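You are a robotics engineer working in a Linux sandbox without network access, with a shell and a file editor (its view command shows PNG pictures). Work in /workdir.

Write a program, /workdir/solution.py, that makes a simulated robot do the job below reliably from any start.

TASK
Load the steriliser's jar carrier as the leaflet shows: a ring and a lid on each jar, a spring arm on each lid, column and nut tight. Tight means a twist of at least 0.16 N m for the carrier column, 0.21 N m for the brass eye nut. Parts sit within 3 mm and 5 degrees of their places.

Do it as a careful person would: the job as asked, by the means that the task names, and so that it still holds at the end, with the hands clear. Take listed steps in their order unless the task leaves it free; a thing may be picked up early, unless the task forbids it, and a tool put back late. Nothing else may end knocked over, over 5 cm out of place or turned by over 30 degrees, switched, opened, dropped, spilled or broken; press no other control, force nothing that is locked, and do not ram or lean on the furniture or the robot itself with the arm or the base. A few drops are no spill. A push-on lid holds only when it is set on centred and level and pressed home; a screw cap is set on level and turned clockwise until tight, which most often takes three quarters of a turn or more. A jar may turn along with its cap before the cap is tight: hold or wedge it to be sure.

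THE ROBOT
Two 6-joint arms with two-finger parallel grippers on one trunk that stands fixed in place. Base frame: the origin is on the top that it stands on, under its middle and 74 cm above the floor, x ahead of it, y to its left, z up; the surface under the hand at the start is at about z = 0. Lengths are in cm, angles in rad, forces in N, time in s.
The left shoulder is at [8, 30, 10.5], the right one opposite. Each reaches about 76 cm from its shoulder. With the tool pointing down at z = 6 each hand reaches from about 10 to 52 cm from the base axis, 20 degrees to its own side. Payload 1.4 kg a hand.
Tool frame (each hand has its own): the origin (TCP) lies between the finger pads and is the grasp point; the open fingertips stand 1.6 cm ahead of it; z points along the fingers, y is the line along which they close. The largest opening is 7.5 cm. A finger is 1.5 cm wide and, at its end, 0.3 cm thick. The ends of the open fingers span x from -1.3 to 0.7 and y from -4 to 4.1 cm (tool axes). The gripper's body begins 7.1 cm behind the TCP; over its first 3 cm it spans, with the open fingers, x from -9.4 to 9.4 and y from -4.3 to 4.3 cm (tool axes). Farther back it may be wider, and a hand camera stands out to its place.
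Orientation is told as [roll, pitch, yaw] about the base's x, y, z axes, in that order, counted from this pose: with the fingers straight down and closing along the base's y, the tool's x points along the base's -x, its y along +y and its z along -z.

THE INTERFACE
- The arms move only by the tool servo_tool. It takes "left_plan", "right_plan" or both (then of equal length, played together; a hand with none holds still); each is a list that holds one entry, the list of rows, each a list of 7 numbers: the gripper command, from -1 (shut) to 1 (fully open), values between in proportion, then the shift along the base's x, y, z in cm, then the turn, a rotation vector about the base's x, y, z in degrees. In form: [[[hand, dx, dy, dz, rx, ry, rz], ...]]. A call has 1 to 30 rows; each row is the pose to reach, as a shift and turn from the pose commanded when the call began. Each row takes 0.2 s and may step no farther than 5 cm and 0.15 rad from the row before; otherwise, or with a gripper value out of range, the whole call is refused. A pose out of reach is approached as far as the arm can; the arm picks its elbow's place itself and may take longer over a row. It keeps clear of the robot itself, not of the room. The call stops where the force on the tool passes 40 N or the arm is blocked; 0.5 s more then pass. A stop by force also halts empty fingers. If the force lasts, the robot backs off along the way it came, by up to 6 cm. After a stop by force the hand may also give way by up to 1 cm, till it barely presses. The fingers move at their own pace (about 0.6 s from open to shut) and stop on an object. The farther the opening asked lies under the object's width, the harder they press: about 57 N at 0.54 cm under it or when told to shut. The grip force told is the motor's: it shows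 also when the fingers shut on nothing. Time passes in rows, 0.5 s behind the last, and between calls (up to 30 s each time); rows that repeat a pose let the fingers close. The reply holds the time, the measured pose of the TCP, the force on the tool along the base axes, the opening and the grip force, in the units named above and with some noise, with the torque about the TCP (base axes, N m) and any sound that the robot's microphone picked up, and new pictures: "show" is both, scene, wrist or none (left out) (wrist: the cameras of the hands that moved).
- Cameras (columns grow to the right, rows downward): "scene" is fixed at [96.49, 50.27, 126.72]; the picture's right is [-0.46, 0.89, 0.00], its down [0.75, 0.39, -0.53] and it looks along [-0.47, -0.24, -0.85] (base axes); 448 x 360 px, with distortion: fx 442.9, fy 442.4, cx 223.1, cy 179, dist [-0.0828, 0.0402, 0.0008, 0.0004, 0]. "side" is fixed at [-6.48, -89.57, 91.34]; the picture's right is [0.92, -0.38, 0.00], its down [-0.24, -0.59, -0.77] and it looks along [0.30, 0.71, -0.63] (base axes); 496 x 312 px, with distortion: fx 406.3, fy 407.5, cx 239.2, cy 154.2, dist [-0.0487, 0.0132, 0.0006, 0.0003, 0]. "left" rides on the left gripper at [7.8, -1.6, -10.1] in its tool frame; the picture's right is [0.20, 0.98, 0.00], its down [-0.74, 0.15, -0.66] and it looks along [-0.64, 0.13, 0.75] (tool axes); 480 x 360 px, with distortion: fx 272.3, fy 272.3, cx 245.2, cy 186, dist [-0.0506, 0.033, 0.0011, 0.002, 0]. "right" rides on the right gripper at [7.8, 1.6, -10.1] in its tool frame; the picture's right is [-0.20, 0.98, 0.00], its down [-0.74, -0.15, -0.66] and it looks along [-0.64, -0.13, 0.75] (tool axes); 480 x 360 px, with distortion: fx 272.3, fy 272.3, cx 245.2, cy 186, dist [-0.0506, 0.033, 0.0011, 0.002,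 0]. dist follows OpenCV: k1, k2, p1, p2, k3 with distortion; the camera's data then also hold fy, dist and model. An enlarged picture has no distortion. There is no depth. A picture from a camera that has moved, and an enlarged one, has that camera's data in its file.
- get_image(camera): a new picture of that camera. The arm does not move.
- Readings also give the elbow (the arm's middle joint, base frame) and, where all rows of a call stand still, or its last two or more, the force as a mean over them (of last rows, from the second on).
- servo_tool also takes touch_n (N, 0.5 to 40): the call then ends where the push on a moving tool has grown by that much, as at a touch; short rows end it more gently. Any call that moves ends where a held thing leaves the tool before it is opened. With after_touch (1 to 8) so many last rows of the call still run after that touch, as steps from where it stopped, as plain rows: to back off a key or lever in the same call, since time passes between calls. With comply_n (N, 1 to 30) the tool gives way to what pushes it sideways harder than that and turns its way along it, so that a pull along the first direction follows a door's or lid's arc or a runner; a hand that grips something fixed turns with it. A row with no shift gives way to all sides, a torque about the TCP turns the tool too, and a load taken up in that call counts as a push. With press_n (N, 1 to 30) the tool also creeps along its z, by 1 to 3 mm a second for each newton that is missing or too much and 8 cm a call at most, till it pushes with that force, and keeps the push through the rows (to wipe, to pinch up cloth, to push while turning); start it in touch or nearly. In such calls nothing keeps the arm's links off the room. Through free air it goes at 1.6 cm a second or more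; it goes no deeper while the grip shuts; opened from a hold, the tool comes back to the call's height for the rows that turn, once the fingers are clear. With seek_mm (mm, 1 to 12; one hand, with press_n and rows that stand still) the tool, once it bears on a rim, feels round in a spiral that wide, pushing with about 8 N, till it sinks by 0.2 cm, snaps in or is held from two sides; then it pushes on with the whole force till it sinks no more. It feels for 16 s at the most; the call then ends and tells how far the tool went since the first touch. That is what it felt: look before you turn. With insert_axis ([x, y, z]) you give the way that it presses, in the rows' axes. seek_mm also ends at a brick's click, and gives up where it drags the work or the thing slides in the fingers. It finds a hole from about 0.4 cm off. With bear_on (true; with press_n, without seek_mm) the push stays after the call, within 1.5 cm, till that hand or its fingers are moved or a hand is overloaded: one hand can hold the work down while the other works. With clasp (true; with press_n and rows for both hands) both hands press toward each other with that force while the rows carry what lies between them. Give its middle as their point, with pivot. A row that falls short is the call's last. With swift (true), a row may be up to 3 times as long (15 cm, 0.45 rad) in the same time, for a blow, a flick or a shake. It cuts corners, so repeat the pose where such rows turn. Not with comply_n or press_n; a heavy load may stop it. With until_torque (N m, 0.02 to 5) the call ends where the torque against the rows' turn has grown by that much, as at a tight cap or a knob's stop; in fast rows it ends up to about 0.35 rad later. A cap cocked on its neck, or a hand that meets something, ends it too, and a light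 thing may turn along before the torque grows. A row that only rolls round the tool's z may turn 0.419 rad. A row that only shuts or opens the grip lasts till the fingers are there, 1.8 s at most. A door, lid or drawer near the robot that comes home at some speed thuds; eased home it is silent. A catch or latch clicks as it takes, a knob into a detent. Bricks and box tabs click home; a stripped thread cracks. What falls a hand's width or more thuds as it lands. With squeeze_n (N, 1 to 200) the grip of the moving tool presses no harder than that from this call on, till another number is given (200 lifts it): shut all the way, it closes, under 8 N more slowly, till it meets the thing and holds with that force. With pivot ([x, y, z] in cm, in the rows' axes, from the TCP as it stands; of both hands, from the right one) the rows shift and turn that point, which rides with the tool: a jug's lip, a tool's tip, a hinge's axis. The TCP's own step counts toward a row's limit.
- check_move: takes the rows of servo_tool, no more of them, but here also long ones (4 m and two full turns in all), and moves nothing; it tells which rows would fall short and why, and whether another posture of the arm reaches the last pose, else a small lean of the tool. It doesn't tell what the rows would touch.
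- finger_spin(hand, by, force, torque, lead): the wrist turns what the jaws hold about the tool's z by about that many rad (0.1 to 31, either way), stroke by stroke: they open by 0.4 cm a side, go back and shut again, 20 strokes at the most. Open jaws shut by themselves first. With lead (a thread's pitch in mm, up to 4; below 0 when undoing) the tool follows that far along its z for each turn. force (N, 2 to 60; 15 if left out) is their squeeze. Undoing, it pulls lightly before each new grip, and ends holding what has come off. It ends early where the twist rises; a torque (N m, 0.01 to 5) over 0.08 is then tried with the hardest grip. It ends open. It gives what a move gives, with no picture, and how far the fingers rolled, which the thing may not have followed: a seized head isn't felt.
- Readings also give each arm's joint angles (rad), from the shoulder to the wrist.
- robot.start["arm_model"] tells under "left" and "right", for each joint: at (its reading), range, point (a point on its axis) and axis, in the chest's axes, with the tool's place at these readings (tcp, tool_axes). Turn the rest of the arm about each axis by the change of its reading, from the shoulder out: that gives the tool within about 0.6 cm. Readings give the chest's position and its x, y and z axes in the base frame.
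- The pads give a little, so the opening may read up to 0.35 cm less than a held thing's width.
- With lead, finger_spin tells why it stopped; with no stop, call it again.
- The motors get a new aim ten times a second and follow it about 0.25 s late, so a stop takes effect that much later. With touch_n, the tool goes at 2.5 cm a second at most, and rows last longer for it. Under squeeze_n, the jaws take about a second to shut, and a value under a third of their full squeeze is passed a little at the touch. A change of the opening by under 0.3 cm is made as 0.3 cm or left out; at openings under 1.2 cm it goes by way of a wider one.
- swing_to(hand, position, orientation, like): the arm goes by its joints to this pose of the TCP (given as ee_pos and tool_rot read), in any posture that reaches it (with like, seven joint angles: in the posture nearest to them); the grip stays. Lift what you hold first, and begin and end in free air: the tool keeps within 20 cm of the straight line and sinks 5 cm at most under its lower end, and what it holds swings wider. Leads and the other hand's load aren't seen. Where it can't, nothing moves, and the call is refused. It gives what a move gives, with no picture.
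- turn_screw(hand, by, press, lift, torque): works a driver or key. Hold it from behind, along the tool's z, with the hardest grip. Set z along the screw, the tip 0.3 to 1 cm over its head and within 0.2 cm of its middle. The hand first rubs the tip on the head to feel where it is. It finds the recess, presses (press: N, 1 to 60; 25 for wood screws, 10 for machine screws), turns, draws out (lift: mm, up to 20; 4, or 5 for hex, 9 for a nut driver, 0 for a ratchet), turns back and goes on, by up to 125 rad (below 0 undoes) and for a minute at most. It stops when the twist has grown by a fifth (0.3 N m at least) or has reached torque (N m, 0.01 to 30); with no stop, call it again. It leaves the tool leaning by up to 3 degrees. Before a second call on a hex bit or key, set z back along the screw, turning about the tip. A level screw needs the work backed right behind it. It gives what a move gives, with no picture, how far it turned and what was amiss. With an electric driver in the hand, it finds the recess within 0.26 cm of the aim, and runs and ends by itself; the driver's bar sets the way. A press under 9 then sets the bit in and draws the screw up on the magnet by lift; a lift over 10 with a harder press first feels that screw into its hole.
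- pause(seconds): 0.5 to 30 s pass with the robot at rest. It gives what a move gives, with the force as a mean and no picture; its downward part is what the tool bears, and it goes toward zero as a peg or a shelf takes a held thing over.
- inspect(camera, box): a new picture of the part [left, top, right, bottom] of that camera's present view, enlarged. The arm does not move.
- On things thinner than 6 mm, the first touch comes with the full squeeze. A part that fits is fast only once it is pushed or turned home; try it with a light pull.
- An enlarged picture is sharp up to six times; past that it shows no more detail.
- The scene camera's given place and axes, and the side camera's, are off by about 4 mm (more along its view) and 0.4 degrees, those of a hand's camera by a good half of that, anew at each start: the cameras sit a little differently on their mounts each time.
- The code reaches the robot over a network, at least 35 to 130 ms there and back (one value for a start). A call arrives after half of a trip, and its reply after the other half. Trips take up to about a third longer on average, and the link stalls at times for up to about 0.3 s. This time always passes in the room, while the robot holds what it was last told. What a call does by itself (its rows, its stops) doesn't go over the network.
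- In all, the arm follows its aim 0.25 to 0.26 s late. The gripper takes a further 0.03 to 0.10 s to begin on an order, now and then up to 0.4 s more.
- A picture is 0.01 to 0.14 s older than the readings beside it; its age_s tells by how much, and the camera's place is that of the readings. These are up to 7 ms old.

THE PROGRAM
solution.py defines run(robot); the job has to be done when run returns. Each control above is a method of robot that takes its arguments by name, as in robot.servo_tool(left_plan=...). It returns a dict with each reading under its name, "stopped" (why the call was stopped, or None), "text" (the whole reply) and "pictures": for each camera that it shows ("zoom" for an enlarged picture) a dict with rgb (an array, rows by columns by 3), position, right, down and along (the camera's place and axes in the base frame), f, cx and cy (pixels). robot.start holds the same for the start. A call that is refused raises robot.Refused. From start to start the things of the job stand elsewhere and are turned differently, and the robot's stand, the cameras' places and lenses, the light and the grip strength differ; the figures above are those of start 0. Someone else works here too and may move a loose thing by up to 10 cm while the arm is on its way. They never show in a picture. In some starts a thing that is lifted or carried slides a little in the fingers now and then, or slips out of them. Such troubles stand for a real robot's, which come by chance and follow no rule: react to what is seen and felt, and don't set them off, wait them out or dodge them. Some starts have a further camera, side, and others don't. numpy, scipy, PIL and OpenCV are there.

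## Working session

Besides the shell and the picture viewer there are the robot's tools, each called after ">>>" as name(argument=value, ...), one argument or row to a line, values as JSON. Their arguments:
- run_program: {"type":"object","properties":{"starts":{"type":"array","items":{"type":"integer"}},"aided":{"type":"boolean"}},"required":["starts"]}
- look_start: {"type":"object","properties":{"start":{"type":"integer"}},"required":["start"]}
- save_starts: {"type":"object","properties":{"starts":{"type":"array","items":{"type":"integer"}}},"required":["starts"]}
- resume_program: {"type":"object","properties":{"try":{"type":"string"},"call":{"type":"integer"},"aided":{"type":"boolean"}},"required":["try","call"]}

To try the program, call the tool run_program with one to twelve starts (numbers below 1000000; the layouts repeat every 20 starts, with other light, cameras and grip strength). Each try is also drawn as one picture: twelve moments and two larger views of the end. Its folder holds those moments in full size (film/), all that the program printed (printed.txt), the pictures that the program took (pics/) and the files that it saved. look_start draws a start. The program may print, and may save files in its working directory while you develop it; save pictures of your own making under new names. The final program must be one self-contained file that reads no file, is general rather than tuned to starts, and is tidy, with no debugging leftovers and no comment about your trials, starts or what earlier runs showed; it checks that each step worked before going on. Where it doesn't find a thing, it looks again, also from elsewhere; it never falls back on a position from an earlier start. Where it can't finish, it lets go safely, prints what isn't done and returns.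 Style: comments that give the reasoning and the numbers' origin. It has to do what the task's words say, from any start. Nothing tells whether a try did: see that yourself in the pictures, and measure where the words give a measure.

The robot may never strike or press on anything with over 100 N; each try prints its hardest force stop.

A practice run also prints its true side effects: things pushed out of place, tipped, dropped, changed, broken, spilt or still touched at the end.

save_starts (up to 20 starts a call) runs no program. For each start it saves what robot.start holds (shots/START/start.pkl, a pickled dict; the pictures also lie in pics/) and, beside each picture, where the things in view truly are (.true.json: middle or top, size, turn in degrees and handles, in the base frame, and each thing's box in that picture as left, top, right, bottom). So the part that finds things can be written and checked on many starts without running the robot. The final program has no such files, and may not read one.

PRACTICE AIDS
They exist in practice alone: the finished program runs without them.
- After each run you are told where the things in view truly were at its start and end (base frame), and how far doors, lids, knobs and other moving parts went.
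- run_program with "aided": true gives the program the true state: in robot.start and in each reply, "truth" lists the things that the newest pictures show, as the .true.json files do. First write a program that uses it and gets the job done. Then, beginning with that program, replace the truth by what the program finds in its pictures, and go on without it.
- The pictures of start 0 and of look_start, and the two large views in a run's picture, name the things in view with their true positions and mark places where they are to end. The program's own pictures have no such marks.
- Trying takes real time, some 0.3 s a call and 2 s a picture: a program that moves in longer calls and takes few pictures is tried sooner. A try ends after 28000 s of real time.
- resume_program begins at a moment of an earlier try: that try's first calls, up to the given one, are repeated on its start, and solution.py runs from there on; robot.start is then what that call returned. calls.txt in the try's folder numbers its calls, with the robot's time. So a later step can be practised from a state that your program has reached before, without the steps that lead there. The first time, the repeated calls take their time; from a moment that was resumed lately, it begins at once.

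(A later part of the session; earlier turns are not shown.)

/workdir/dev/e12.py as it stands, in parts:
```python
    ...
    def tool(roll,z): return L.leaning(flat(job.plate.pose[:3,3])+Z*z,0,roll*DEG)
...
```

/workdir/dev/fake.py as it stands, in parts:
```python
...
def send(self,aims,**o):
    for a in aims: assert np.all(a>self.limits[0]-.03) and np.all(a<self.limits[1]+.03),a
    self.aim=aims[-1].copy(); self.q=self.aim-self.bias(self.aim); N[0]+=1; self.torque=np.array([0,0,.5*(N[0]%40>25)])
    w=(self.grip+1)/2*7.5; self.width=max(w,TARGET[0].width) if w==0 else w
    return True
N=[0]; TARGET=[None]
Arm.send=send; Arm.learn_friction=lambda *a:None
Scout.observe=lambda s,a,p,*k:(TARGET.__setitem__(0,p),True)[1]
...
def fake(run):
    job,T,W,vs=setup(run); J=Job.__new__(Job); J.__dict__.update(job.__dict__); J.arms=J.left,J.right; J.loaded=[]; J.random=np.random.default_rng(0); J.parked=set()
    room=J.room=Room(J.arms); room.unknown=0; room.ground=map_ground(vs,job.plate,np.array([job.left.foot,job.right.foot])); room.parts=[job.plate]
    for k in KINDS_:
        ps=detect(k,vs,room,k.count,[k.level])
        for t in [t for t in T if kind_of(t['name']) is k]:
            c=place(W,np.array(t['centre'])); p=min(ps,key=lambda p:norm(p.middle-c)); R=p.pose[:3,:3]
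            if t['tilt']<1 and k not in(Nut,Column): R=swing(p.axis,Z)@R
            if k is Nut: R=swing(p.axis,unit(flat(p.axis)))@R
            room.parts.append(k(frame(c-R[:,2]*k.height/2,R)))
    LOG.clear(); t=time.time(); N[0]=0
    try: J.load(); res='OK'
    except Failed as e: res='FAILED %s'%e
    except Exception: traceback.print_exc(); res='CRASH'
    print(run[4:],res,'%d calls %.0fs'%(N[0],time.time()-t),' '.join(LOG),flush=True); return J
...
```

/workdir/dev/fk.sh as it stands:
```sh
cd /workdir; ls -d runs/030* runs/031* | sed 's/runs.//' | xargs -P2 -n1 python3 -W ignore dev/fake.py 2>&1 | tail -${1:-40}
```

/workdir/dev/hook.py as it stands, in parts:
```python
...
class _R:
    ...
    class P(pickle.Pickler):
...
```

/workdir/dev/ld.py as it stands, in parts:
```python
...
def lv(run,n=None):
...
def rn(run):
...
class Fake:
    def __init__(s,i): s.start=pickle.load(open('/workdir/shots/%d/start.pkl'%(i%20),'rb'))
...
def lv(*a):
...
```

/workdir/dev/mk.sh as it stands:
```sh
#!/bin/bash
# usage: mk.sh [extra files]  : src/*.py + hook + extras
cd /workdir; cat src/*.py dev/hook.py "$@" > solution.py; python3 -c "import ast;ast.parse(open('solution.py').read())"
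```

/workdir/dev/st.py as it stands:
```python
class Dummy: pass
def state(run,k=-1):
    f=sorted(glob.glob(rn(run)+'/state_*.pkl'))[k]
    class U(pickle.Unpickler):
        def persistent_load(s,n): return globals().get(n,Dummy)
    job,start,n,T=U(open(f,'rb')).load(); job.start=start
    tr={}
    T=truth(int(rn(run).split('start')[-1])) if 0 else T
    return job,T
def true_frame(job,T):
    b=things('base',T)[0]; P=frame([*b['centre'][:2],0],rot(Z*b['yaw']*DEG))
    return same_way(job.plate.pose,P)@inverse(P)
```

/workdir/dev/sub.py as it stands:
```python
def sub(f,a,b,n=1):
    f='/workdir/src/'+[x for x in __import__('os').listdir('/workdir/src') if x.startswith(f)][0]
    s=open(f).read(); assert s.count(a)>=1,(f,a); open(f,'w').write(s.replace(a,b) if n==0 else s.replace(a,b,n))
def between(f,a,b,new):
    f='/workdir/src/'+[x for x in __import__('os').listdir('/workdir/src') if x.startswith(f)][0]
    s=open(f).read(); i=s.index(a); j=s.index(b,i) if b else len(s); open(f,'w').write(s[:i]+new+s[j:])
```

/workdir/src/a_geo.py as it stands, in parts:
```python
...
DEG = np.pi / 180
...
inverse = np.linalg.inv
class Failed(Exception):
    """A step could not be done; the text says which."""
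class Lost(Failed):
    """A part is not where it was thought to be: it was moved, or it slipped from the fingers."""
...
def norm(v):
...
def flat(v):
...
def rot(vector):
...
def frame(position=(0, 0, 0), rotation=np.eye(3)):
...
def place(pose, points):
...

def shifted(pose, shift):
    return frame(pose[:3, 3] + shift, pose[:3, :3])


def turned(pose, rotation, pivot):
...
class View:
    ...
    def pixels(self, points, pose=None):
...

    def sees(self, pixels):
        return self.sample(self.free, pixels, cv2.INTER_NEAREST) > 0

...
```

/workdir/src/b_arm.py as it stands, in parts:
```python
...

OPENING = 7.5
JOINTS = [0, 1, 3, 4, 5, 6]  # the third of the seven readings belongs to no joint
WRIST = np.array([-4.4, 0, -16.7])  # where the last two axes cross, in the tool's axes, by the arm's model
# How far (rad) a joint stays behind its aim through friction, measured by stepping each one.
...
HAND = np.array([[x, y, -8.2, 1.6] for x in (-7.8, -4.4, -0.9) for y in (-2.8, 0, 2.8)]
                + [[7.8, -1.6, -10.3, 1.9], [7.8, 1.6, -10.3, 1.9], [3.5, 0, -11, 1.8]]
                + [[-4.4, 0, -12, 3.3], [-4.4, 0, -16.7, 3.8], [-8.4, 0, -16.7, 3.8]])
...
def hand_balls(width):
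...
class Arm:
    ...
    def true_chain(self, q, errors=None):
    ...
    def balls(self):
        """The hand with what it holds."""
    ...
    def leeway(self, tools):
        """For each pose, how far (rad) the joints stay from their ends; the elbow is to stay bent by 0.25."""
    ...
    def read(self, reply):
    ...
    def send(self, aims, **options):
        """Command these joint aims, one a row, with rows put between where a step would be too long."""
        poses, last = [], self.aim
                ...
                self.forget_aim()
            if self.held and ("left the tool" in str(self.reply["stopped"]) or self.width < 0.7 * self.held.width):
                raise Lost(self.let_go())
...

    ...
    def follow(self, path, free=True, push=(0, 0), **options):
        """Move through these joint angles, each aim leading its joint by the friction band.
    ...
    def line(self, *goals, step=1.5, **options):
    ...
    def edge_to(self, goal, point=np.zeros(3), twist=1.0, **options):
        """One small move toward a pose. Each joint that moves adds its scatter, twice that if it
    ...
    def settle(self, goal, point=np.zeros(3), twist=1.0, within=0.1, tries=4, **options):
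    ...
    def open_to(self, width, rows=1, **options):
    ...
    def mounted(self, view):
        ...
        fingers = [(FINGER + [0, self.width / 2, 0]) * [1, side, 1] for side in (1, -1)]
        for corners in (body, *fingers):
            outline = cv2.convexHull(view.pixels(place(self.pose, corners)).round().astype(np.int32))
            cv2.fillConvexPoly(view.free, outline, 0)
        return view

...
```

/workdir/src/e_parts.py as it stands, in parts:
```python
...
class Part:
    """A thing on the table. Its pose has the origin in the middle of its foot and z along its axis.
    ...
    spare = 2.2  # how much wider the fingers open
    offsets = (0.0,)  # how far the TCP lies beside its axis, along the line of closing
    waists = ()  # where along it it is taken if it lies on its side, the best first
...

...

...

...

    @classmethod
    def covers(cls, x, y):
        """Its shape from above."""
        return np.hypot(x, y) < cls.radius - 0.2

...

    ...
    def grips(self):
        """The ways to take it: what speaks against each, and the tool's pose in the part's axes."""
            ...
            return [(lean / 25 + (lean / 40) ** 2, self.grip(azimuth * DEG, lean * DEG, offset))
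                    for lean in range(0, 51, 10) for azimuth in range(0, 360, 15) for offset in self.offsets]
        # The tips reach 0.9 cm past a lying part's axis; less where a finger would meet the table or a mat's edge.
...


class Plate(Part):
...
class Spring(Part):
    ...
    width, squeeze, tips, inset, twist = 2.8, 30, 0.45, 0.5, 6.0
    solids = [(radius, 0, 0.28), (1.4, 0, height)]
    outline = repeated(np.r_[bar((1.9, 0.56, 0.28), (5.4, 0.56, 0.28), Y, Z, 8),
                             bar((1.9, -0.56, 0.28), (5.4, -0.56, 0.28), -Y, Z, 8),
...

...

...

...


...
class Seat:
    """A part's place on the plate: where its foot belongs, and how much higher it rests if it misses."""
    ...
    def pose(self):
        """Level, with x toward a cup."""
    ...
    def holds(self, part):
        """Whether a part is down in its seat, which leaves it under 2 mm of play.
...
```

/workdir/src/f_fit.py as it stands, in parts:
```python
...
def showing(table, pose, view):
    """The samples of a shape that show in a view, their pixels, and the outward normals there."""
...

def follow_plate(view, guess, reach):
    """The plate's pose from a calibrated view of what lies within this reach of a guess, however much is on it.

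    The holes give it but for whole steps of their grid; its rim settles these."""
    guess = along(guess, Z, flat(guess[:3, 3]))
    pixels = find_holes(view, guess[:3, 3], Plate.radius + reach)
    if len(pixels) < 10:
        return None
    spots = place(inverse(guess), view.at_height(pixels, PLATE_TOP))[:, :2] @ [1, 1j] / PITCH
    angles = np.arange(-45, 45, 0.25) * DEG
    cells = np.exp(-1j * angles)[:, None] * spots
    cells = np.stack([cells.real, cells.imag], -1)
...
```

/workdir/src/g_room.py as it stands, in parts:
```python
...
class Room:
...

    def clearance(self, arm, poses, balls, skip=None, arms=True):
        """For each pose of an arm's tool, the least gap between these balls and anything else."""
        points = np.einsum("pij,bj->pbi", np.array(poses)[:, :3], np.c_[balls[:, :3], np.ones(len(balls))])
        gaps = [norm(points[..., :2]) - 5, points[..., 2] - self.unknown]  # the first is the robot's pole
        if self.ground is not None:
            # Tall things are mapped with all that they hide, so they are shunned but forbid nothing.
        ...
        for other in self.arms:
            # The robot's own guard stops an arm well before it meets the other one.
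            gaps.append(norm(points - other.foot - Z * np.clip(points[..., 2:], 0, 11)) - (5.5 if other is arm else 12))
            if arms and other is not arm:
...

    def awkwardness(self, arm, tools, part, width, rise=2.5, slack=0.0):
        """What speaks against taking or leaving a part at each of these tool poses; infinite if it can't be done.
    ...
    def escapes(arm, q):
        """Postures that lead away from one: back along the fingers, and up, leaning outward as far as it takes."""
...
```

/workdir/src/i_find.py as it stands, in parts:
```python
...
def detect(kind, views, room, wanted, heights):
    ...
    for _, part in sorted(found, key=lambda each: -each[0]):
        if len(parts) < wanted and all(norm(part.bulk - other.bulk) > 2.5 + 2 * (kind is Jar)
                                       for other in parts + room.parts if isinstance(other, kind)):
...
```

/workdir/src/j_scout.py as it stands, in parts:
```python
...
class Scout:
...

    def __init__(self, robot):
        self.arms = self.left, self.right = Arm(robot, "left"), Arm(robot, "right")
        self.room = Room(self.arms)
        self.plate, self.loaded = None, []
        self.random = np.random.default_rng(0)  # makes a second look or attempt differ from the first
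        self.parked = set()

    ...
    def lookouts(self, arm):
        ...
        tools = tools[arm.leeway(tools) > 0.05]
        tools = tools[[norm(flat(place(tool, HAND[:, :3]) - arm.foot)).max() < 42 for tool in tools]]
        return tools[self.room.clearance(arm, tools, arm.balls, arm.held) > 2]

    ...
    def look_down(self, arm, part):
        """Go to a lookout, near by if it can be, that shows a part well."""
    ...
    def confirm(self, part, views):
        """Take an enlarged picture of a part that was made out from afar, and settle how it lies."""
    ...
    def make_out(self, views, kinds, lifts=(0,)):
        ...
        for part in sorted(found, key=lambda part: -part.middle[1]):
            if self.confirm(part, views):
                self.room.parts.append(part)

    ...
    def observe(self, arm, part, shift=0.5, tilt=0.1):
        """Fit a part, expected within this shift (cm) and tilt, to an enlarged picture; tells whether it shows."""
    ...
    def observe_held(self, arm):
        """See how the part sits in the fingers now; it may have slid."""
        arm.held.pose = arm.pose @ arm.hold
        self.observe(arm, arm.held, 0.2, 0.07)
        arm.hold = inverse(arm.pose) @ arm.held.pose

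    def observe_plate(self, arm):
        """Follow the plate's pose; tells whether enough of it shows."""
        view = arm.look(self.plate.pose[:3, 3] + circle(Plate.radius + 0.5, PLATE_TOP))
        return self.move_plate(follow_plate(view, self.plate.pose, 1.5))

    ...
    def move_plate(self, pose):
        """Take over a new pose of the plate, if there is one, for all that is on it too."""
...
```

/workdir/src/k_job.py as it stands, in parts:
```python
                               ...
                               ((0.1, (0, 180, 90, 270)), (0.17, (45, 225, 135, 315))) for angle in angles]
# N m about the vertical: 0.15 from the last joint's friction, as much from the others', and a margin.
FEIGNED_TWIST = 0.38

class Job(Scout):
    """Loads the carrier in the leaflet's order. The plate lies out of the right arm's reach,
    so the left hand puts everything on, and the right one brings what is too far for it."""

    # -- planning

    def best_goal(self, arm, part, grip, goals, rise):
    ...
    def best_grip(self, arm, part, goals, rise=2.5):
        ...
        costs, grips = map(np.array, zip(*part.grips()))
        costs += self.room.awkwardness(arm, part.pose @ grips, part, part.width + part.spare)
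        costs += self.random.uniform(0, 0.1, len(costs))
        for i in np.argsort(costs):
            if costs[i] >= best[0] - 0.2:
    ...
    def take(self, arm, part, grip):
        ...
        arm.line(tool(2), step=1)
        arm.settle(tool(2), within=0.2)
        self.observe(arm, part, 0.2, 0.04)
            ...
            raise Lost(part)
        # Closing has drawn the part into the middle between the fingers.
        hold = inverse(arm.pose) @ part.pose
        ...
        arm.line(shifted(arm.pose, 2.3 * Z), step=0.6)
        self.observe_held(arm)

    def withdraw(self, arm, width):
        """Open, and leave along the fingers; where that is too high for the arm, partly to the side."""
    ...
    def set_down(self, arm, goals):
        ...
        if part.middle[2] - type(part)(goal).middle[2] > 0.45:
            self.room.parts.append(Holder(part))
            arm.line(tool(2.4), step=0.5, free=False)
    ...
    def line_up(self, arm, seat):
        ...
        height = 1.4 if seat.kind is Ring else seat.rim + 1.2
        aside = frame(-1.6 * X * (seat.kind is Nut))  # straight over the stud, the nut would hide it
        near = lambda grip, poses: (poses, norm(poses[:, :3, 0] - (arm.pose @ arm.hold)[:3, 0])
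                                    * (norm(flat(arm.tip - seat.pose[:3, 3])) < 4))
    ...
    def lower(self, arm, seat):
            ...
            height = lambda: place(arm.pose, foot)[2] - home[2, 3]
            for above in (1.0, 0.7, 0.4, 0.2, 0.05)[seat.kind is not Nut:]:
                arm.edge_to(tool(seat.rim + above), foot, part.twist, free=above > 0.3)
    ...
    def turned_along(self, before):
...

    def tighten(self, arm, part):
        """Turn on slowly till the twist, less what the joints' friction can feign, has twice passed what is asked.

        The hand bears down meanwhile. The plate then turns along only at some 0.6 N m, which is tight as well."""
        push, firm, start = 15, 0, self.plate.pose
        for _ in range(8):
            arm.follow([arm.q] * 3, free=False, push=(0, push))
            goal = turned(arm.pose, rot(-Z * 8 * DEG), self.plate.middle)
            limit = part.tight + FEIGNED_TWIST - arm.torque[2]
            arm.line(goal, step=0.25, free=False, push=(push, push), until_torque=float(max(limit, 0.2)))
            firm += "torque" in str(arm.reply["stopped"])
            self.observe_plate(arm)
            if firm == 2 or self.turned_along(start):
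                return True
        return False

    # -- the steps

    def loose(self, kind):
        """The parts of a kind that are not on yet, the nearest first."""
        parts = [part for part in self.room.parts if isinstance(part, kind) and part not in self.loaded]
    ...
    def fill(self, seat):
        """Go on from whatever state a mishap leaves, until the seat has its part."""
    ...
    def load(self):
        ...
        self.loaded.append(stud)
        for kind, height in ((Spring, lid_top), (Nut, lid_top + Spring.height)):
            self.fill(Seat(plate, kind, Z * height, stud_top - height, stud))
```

```bash
cd /workdir; grep -h "held False" runs/03[45]*/log.txt | head; grep -c "held True" runs/035*/log.txt; cat > dev/e1.py <<'E'
exec(open('/workdir/dev/sub.py').read())
sub('b_','''            if self.held and ("left the tool" in str(self.reply["stopped"]) or self.width < 0.7 * self.held.width):''',
'''            if self.held and ("left the tool" in str(self.reply["stopped"]) or self.width < EMPTY):''')
sub('b_','''OPENING = 7.5
''','''OPENING = 7.5
EMPTY = 0.25  # under this opening the fingers hold nothing: the thinnest part is 0.7, and the pads give 0.35
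''')
sub('b_','''        for corners in (body, *fingers):
            outline = cv2.convexHull(view.pixels(place(self.pose, corners)).round().astype(np.int32))
            cv2.fillConvexPoly(view.free, outline, 0)
''','''        for corners in (body, *fingers):
            view.hide(place(self.pose, corners))
''')
sub('a_','''    def sees(self, pixels):''','''    def hide(self, corners):
        cv2.fillConvexPoly(self.free, cv2.convexHull(self.pixels(corners).round().astype(np.int32)), 0)

    def sees(self, pixels):''')
sub('g_','''        gaps = [norm(points[..., :2]) - 5, points[..., 2] - self.unknown]  # the first is the robot's pole
''','''        # The robot's own guard stops a hand 6 cm from the pole's axis, 7.5 from its foot's and 12 from the other's.
        gaps = [norm(points[..., :2]) - 6, points[..., 2] - self.unknown]
''')
sub('g_','''            # The robot's own guard stops an arm well before it meets the other one.
''','')
sub('g_','(5.5 if other is arm else 12)','(7.5 if other is arm else 12)')
sub('g_','''    def clearance(''','''    def knows(self, part, others=()):
        """Whether a part that was made out in pictures is one that is on the map already."""
        return any(isinstance(other, type(part)) and norm(part.bulk - other.bulk) < 2.5 + 2 * isinstance(part, Jar)
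                   for other in (*self.parts, *others))

    def clearance(''')
between('i_','        if len(parts) < wanted and all(','            parts.append','''        if len(parts) < wanted and not room.knows(part, parts):
''')
sub('j_','if self.confirm(part, views):','if self.confirm(part, views) and not self.room.knows(part):')
sub('j_','''        """See how the part sits in the fingers now; it may have slid."""
        arm.held.pose = arm.pose @ arm.hold
        self.observe(arm, arm.held, 0.2, 0.07)
        arm.hold = inverse(arm.pose) @ arm.held.pose
''','''        """See how the part sits in the fingers now, since it may have slid; tells whether it shows."""
        arm.held.pose = arm.pose @ arm.hold
        shows = self.observe(arm, arm.held, 0.2, 0.07)
        arm.hold = inverse(arm.pose) @ arm.held.pose
        return shows
''')
sub('k_','''            self.observe_held(arm)
            if all(norm(a[:3, 3] - b[:3, 3]) < 0.6 and between(a[:3, 2], b[:3, 2]) < 0.1
                   for a, b in zip(before, (seat.pose, arm.hold))):''','''            if self.observe_held(arm) and all(norm(a[:3, 3] - b[:3, 3]) < 0.6 and between(a[:3, 2], b[:3, 2]) < 0.1
                                              for a, b in zip(before, (seat.pose, arm.hold))):''')
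sub('k_','''    # -- planning
''','''    def __init__(self, robot):
        super().__init__(robot)
        self.missed = []  # the tool's poses at which the fingers have missed a part

    # -- planning
''')
sub('k_','''        costs += self.room.awkwardness(arm, part.pose @ grips, part, part.width + part.spare)
        costs += self.random.uniform(0, 0.1, len(costs))
''','''        tools = part.pose @ grips
        costs += self.room.awkwardness(arm, tools, part, part.width + part.spare) + self.random.uniform(0, 0.1, len(costs))
        for missed in self.missed:
            costs += 1.5 * (norm(place_all(tools, HAND[:, :3]) - place(missed, HAND[:, :3])).max(1) < 6)
''')
sub('a_','''def shifted(''','''def place_all(poses, points):
    poses = np.asarray(poses)
    return points @ poses[:, :3, :3].transpose(0, 2, 1) + poses[:, None, :3, 3]


def shifted(''')
sub('g_','''np.einsum("pij,bj->pbi", np.array(poses)[:, :3], np.c_[balls[:, :3], np.ones(len(balls))])''','place_all(poses, balls[:, :3])')
sub('j_','''tools[[norm(flat(place(tool, HAND[:, :3]) - arm.foot)).max() < 42 for tool in tools]]''','''tools[norm(flat(place_all(tools, HAND[:, :3]) - arm.foot)).max(1) < 42]''')
between('k_','        arm.settle(tool(2), within=0.2)','        # Closing has drawn','''        arm.settle(tool(2), within=0.2, tries=2)
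        self.observe(arm, part, 0.2, 0.04)
        arm.line(tool(0.7), step=0.5)
        sink = 0.0
        for _ in range(4):
            # Friction holds a stretched arm up by some millimetres; aiming lower then presses with a few newtons at most.
            arm.edge_to(shifted(tool(0), -sink * Z), free=False)
            off = arm.tip - tool(0)[:3, 3]
            if norm(off) < 0.13:
                break
            sink = np.clip(sink + 0.7 * (off[2] - 0.1), 0, 0.6)
        arm.open_to(0, 3, squeeze_n=part.squeeze)
        if abs(arm.width - part.width) > min(0.6, 0.45 * part.width):
            self.missed.append(tool(0))
            self.withdraw(arm, part.width + part.spare)
            raise Lost(part)
''')
sub('k_','''        aside = frame(-1.6 * X * (seat.kind is Nut))  # straight over the stud, the nut would hide it
''','''        aside = frame(-1.6 * X * isinstance(seat.under, Stud))  # straight over the stud, the part would hide it
''')
sub('k_','[seat.kind is not Nut:]','[not isinstance(seat.under, Stud):]')
sub('e_','''    @classmethod
    def attitudes(cls):
        return [rot(Z * angle * DEG) for angle in range(0, 90, 9)]
''','''    @classmethod
    def attitudes(cls):
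        return [rot(Z * angle * DEG) for angle in range(0, 90, 9)]
''')
sub('e_','''    offsets = (0.0,)  # how far''','''    azimuths = range(0, 360, 15)  # the hand's directions round it, in degrees
    offsets = (0.0,)  # how far''')
sub('e_','for azimuth in range(0, 360, 15) for offset','for azimuth in self.azimuths for offset')
sub('e_','''    solids = [(radius, 0, 0.28), (1.4, 0, height)]
''','''    azimuths = [angle for angle in Part.azimuths if 30 <= angle % 90 <= 60]  # the camera looks between two arms
    solids = [(radius, 0, 0.28), (1.4, 0, height)]
''')
between('k_','    def tighten(','    # -- the steps','''    def tighten(self, arm, part):
        """Turn on in steps of 8 degrees; tells whether the twist has surely passed what is asked.

        The column comes to a hard stop, which shows as a sudden twist. The nut bends the spring and so
        tightens gradually, which shows in the readings at rest. The hand bears down meanwhile:
        the plate then turns along only at some 0.6 N m, which is tight as well."""
        push, start, stops, firm = 15, self.plate.pose, 0, 0
        for _ in range(8):
            arm.follow([arm.q] * 3, free=False, push=(0, push))
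            goal = turned(arm.pose, rot(-Z * 8 * DEG), self.plate.middle)
            limit = part.tight + FEIGNED_TWIST[1] - arm.torque[2]
            arm.line(goal, step=0.25, free=False, push=(push, push), until_torque=float(max(limit, 0.2)))
            stops += "torque" in str(arm.reply["stopped"])
            firm += arm.torque[2] > part.tight + FEIGNED_TWIST[0]
            self.observe_plate(arm)
            if stops == 2 or stops + firm >= 3 or self.turned_along(start):
                return True
        return False

''')
between('k_','# N m about the vertical','\n\nclass Job','''# The twist (N m) that the joints' friction can feign, with a margin: at rest, where the aims lie
# in the middle of their friction bands, and on the move, where the last joint's 0.15 and the others' add.
FEIGNED_TWIST = 0.14, 0.38
''')
E
python3 dev/e1.py && python3 -c "
exec(open('dev/ld.py').read())"
```

```text
runs/035_start38/log.txt:36
runs/035_start39/log.txt:37
runs/035_start40/log.txt:18
runs/035_start42/log.txt:0
runs/035_start43/log.txt:19
runs/035_start44/log.txt:37
```

```bash
cd /workdir; cat > dev/q3.py <<'E'
exec(open('/workdir/dev/ld.py').read()); exec(open('/workdir/dev/st.py').read())
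import re
_ag=agreement; SC=[]
def agreement(k,p,v,blur=1.2):
    s=_ag(k,p,v,blur); SC.append((s,blur,p)); return s
for run in sys.argv[1:]:
    states=sorted(glob.glob(rn(run)+'/state_*.pkl')); calls=[int(f[-8:-4]) for f in states]; last=None; cnt={}
    for l in open(rn(run)+'/log.txt'):
        m=re.match(r'#(\d+) v(\d+) +plate (\w+)',l)
        if not m: continue
        c,n=int(m.group(1)),int(m.group(2)); k=max(i for i,x in enumerate(calls) if x<=c)
        cnt[k]=cnt.get(k,0)+1
        if k<5 or k in(6,7,10,11) or cnt[k]>(4 if k>=13 else 1): continue
        if k!=last: job,T=state(run,k); last=k
        out=[]
        for mask in(0,1):
            v=lv(run,n); SC.clear()
            if mask:
                for p in job.loaded:
                    if isinstance(p,(Jar,Lid)): v.hide(place(p.pose,p.hull))
            Plate.sure=0
            p=follow_plate(v,job.plate.pose,1.5)
            al=sorted([s for s,b,q in SC if b==2 and p is not None and norm(q[:3,3]-p[:3,3])>0.8])
            out.append('none' if p is None else '%.2f alias %.2f n=%d shift %.2f'%(SC[-1][0],al[-1] if al else 0,len(showing(Plate.outline,p,v)[0]),norm((p[:3,3]-job.plate.pose[:3,3]))))
        print(run[-2:],k+1,n,m.group(3),' | '.join(out))
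E
python3 -W ignore dev/q3.py 035_start38 035_start39 035_start44
```

```text
38 6 126 True 0.58 alias 0.16 n=57 shift 0.16 | 0.68 alias 0.20 n=45 shift 0.16
38 9 150 True 0.39 alias 0.24 n=64 shift 0.06 | 0.49 alias 0.26 n=38 shift 0.06
38 10 158 True 0.34 alias 0.27 n=52 shift 0.09 | 0.58 alias 0.38 n=24 shift 0.09
38 13 182 True 0.36 alias 0.22 n=80 shift 0.14 | 0.65 alias 0.19 n=42 shift 0.14
38 14 190 True 0.28 alias 0.18 n=60 shift 0.05 | 0.50 alias 0.39 n=27 shift 0.05
38 14 193 True 0.40 alias 0.21 n=62 shift 0.17 | 0.64 alias 0.38 n=30 shift 0.17
38 15 207 True 0.33 alias 0.23 n=58 shift 0.13 | 0.59 alias 0.42 n=27 shift 0.13
38 15 210 True 0.32 alias 0.24 n=58 shift 0.08 | 0.59 alias 0.41 n=27 shift 0.08
38 15 213 True 0.41 alias 0.22 n=64 shift 0.08 | 0.66 alias 0.35 n=34 shift 0.08
38 15 215 True 0.47 alias 0.25 n=63 shift 0.03 | 0.75 alias 0.41 n=32 shift 0.03
39 6 118 True 0.50 alias 0.23 n=41 shift 0.12 | 0.73 alias 0.33 n=24 shift 0.12
39 9 142 False none | none
39 10 156 True 0.40 alias 0.20 n=46 shift 0.14 | 0.70 alias 0.34 n=23 shift 0.15
39 13 180 True 0.34 alias 0.18 n=75 shift 0.10 | 0.63 alias 0.22 n=38 shift 0.09
39 14 188 False 0.23 alias 0.17 n=56 shift 0.23 | 0.55 alias 0.23 n=18 shift 0.23
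39 14 191 False 0.24 alias 0.17 n=58 shift 0.19 | 0.58 alias 0.25 n=20 shift 0.19
39 14 194 False 0.22 alias 0.16 n=58 shift 0.22 | 0.52 alias 0.24 n=20 shift 0.21
39 14 197 False 0.23 alias 0.16 n=57 shift 0.23 | 0.58 alias 0.25 n=19 shift 0.23
39 15 213 False none | none
39 15 216 False none | none
39 15 219 False none | none
39 15 221 True 0.39 alias 0.28 n=59 shift 0.08 | 0.64 alias 0.38 n=27 shift 0.08
44 6 122 True 0.43 alias 0.21 n=42 shift 0.17 | 0.69 alias 0.33 n=23 shift 0.17
44 9 175 True 0.55 alias 0.29 n=54 shift 0.12 | 0.68 alias 0.26 n=28 shift 0.11
44 10 183 False none | none
44 13 214 True 0.54 alias 0.20 n=81 shift 0.07 | 0.72 alias 0.17 n=53 shift 0.07
44 14 222 False 0.24 alias 0.18 n=56 shift 0.08 | none
44 14 225 False 0.25 alias 0.18 n=58 shift 0.07 | none
44 14 228 False 0.21 alias 0.15 n=58 shift 0.08 | 0.34 alias 0.25 n=26 shift 0.09
44 14 231 False 0.21 alias 0.24 n=58 shift 0.09 | 0.37 alias 0.25 n=26 shift 0.09
44 15 250 True 0.31 alias 0.24 n=52 shift 0.06 | 0.72 alias 0.32 n=18 shift 0.06
44 15 253 True 0.31 alias 0.15 n=59 shift 0.01 | 0.66 alias 0.24 n=24 shift 0.01
44 15 255 True 0.37 alias 0.20 n=62 shift 0.10 | 0.70 alias 0.36 n=29 shift 0.10
44 15 256 True 0.38 alias 0.17 n=59 shift 0.06 | 0.70 alias 0.32 n=29 shift 0.07
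```

```bash
cd /workdir; cat > dev/e1.py <<'E'
exec(open('/workdir/dev/sub.py').read())
sub('f_','def follow_plate(view, guess, reach):','def follow_plate(view, guess, reach, load=()):')
sub('f_','''    The holes give it but for whole steps of their grid; its rim settles these."""''','''    The holes give it but for whole steps of their grid; its rim settles these, where the load doesn't hide it."""''')
sub('f_','''    if len(pixels) < 10:
        return None
''','''    if len(pixels) < 10:
        return None
    for part in load:
        view.hide(place(part.pose, part.hull))
''')
sub('j_','''        return self.move_plate(follow_plate(view, self.plate.pose, 1.5))''','''        load = [part for part in self.loaded if isinstance(part, (Jar, Lid))]
        return self.move_plate(follow_plate(view, self.plate.pose, 1.5, load))''')
sub('k_','''        for kind, height in ((Spring, lid_top), (Nut, lid_top + Spring.height)):
            self.fill(Seat(plate, kind, Z * height, stud_top - height, stud))''','''        seats = [Seat(plate, kind, Z * height, stud_top - height, stud)
                 for kind, height in ((Spring, lid_top), (Nut, lid_top + Spring.height))]
        spring, _ = map(self.fill, seats)
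        # The nut may have dragged the spring round with it.
        self.look_down(self.left, spring)
        self.observe_plate(self.left)
        if not (self.observe(self.left, spring) and seats[0].holds(spring)):
            raise Failed("the spring's arms are not seen on the lids")''')
E
python3 dev/e1.py; sed -i 's/^Scout.observe_loaded=.*/Scout.observe_seat=Scout.observe_plate=lambda *a:True/; s/self.torque=np.array(\[0,0,.5\*(N\[0\]%40>25)\])/self.torque=np.array([0,0,.5*(N[0]%40>25)]); self.reply={"stopped":"torque"}/; s/J.parked=set()/J.parked=set(); J.missed=[]/' dev/fake.py; time bash dev/fk.sh 40 | cut -c1-330
```

```text
start21 FAILED the left arm finds no way to [30. 30. 19.] 358 calls 11s Lumn59 v Lumn0 . str18 Ljar0 . Ljar10 . Ljar0 . Ljar0 . Ling0 . Ling0 . Ling0 . Ling20 . Llid10 . Llid29 . Llid20 . Llid29 . Ling10 . Rnut55 v Lnut10 . str18
start20 FAILED the left arm finds no way to [27. 18. 19.] 367 calls 17s Lumn55 v Lumn0 . str18 Ljar0 . Ljar0 . Ljar0 . Ljar20 . Ling0 . Ling0 . Ling20 . Ling29 . Llid40 . Llid29 . Rlid29 v Llid10 . Rlid20 v Llid10 . Ling10 . Lnut45 v Lnut10 . str18
start23 OK 364 calls 15s Lumn59 v Lumn0 . str18 Ljar0 . Ljar0 . Ljar0 . Ljar0 . Ling0 . Ling0 . Ling0 . Ling20 . Llid0 . Llid10 . Llid29 . Llid40 . Ling0 . Lnut40 v Lnut10 . str18
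start26 FAILED the left arm finds no way to [23. 13. 23.] 358 calls 17s Lumn59 v Lumn0 . str18 Ljar10 . Ljar0 . Ljar10 . Ljar20 . Ling0 . Ling0 . Ling20 . Ling40 . Llid29 . Llid29 . Llid40 . Rlid0 v Llid10 . Ling10 . Rnut45 v Lnut10 . str18
start22 FAILED the left arm finds no way to [29. 24. 19.] 398 calls 16s Lumn105 v Lumn49 v Lumn0 . str18 Ljar0 . Ljar0 . Ljar10 . Ljar40 . Ling0 . Ling0 . Ling0 . Ling20 . Llid20 . Llid20 . Llid29 . Rlid0 v Llid0 . Ling10 . Rnut50 v Lnut10 . str18
start24 OK 366 calls 14s Lumn90 v Lumn50 v Lumn0 . str18 Ljar0 . Ljar0 . Ljar20 . Ljar29 . Ling0 . Ling0 . Ling0 . Ling0 . Llid0 . Llid10 . Llid20 . Llid20 . Ling10 . Rnut55 v Lnut10 . str18
start25 OK 359 calls 14s Lumn55 v Lumn0 . str18 Ljar0 . Ljar0 . Ljar29 . Ljar29 . Ling0 . Ling0 . Ling0 . Ling10 . Llid10 . Llid0 . Llid20 . Llid29 . Ling10 . Rnut45 v Lnut10 . str18
start27 OK 359 calls 15s Lumn59 v Lumn0 . str18 Ljar0 . Ljar0 . Ljar20 . Ljar20 . Ling0 . Ling0 . Ling0 . Ling20 . Llid10 . Llid10 . Llid29 . Rlid29 v Llid0 . Ling10 . Rnut50 v Lnut0 . str18
start28 OK 364 calls 12s Lumn59 v Lumn0 . str18 Ljar0 . Ljar0 . Ljar10 . Ljar29 . Ling0 . Ling0 . Ling0 . Ling0 . Llid0 . Llid29 . Llid20 . Llid40 . Ling0 . Lnut45 v Lnut10 . str18
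start29 OK 366 calls 10s Lumn90 v Lumn59 v Lumn0 . str18 Ljar0 . Ljar0 . Ljar0 . Ljar20 . Ling10 . Ling20 . Ling20 . Ling40 . Llid29 . Llid29 . Llid40 . Llid40 . Ling10 . Rnut45 v Lnut10 . str18
start30 OK 364 calls 11s Lumn59 v Lumn0 . str18 Ljar0 . Ljar0 . Ljar0 . Ljar20 . Ling0 . Ling0 . Ling0 . Ling20 . Llid10 . Llid10 . Llid20 . Llid29 . Ling0 . Lnut45 v Lnut10 . str18
no hand can get a jar to its place
no hand can get a jar to its place
no hand can get a jar to its place
no hand can get a jar to its place
no hand can get a jar to its place
start31 FAILED no hand can get a jar to its place 104 calls 4s Lumn59 v Lumn0 . str18 Ljar0 . Ljar10 . Ljar20 .
real	2m31.578s
user	4m57.193s
sys	0m2.588s
```

```bash
cd /workdir; cat > dev/q4.py <<'E'
__name__='x'
exec(open('/workdir/dev/fake.py').read())
J=fake(sorted(glob.glob('runs/03[01]_start21'))[0][5:])
a=J.left; print(a.pose,a.width,a.leeway(a.pose[None]),J.loaded[-1].middle,J.room.clearance(a,[a.pose],a.balls))
for q in J.room.escapes(a,a.q):
    path=np.linspace(a.q,q,6); P=np.array([a.true_chain(x)[0] for x in path]); print(P[-1][:3,3],P[-1][:3,2],J.room.clearance(a,P,a.balls))
J=fake(sorted(glob.glob('runs/03[01]_start31'))[0][5:])
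for p in J.room.parts: print(p.name,p.middle,p.axis)
p=J.loose(Jar)[0]; a=J.left
c,g=map(np.array,zip(*p.grips())); t=p.pose@g; w=J.room.awkwardness(a,t,p,7.5); print(np.isfinite(w).sum(),np.sort(w)[:5])
ok=a.leeway(t)>0.06; cl=J.room.clearance(a,t[ok],hand_balls(7.5)[hand_balls(7.5)[:,2]<-1],p); print(ok.sum(),np.sort(cl)[::-1][:10])
E
python3 -W ignore dev/q4.py 2>&1 | cut -c1-200 | grep -v "no hand"
```

```text
start21 FAILED the left arm finds no way to [30. 30. 19.] 358 calls 10s Lumn59 v Lumn0 . str18 Ljar0 . Ljar10 . Ljar0 . Ljar0 . Ling0 . Ling0 . Ling0 . Ling20 . Llid10 . Llid29 . Llid20 . Llid29 . Lin
[[-0.53 -0.85 -0.06 34.12]
 [-0.84  0.51  0.19 25.84]
 [-0.13  0.15 -0.98  7.15]
 [ 0.    0.    0.    1.  ]] 4.4 [0.29] [32.57 23.94 12.  ] [-0.54]
[34.29 25.27 10.1 ] [-0.06  0.19 -0.98] [-0.54 -0.41 -0.49 -0.24 -0.39 -0.24]
[34.12 25.84  9.66] [-0.06  0.19 -0.98] [-0.54 -0.49 -0.47 -0.4  -0.35 -0.31]
[34.12 25.84 14.  ] [ 0.08  0.17 -0.98] [-0.54 -0.4  -0.21  0.75  1.01  1.19]
[34.11 25.84 18.  ] [ 0.21  0.15 -0.97] [-0.54 -0.4   0.8   0.98  1.23  2.34]
[34.12 25.84 22.  ] [ 0.36  0.13 -0.92] [-0.54 -0.3   0.91  1.19  3.05  5.73]
carrier base [27.82 13.6   1.  ] [0. 0. 1.]
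ring [27.38 -6.3   1.8 ] [0. 0. 1.]
ring [ 27.36 -15.8    1.8 ] [ 0. -0.  1.]
ring [ 27.35 -25.3    1.8 ] [-0. -0.  1.]
ring [36.38 -6.31  1.8 ] [0. 0. 1.]
lid [ 36.36 -15.81   1.5 ] [-0. -0.  1.]
lid [ 42.14 -26.43   1.5 ] [ 0. -0.  1.]
lid [45.38 -6.33  1.5 ] [0. 0. 1.]
lid [ 47.87 -14.54   1.5 ] [0. 0. 1.]
eye nut [ 51.04 -28.24   1.4 ] [-0.18 -0.98 -0.  ]
jar [32.59  9.29  4.3 ] [-0. -0.  1.]
jar [18.26 31.82  3.5 ] [0. 0. 1.]
jar [32.14 18.38  4.3 ] [0. 0. 1.]
jar [23.51  8.83  4.3 ] [-0. -0.  1.]
spring [41.66 35.18  2.1 ] [ 0.07 -0.13  0.99]
column [27.82 13.6   6.1 ] [ 0. -0.  1.]
 [41.66 35.18  0.5 ] [0. 0. 1.]
 [27.38 -6.3   0.68] [0. 0. 1.]
 [36.38 -6.31  0.68] [0. 0. 1.]
 [ 27.36 -15.8    0.68] [0. 0. 1.]
 [ 27.35 -25.3    0.68] [0. 0. 1.]
0 [inf inf inf inf inf]
75 [-0.06 -0.27 -0.34 -0.38 -0.44 -0.63 -1.07 -1.1  -1.13 -1.16]
```

```bash
cd /workdir; cat > dev/e1.py <<'E'
exec(open('/workdir/dev/sub.py').read())
sub('g_','(7.5 if other is arm else 12)','(6.7 if other is arm else 12)')
sub('g_',"stops a hand 6 cm from the pole's axis, 7.5 from its foot's and 12 from the other's","stops a hand about 6 cm from the pole's axis, 6.7 from its foot's, 12 from the other's")
E
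python3 dev/e1.py; sed -i 's/^Arm.send=send;/Arm.send=send; Arm.bias=lambda *a:0;/' dev/fake.py; (python3 -W ignore dev/fake.py $(ls -d runs/03[01]_start2[12] | sed 's/runs.//') & python3 -W ignore dev/fake.py $(ls -d runs/03[01]_start31 | sed 's/runs.//'); wait) | cut -c1-300; bash dev/mk.sh dev/trace.py
```

```text
start21 OK 359 calls 10s Lumn59 v Lumn0 . str18 Ljar0 . Ljar10 . Ljar0 . Ljar0 . Ling0 . Ling0 . Ling0 . Ling20 . Llid10 . Llid29 . Llid20 . Llid29 . Ling10 . Rnut55 v Lnut10 . str18
start31 OK 359 calls 13s Lumn59 v Lumn0 . str18 Ljar0 . Ljar0 . Ljar10 . Ljar20 . Ling0 . Ling0 . Ling20 . Ling40 . Llid20 . Llid29 . Llid40 . Rlid0 v Llid10 . Ling10 . Rnut59 v Lnut0 . str18
start22 OK 399 calls 14s Lumn105 v Lumn45 v Lumn0 . str18 Ljar0 . Ljar0 . Ljar10 . Ljar40 . Ling0 . Ling0 . Ling0 . Ling20 . Llid20 . Llid20 . Llid29 . Rlid0 v Llid0 . Ling10 . Rnut50 v Lnut10 . str18
```

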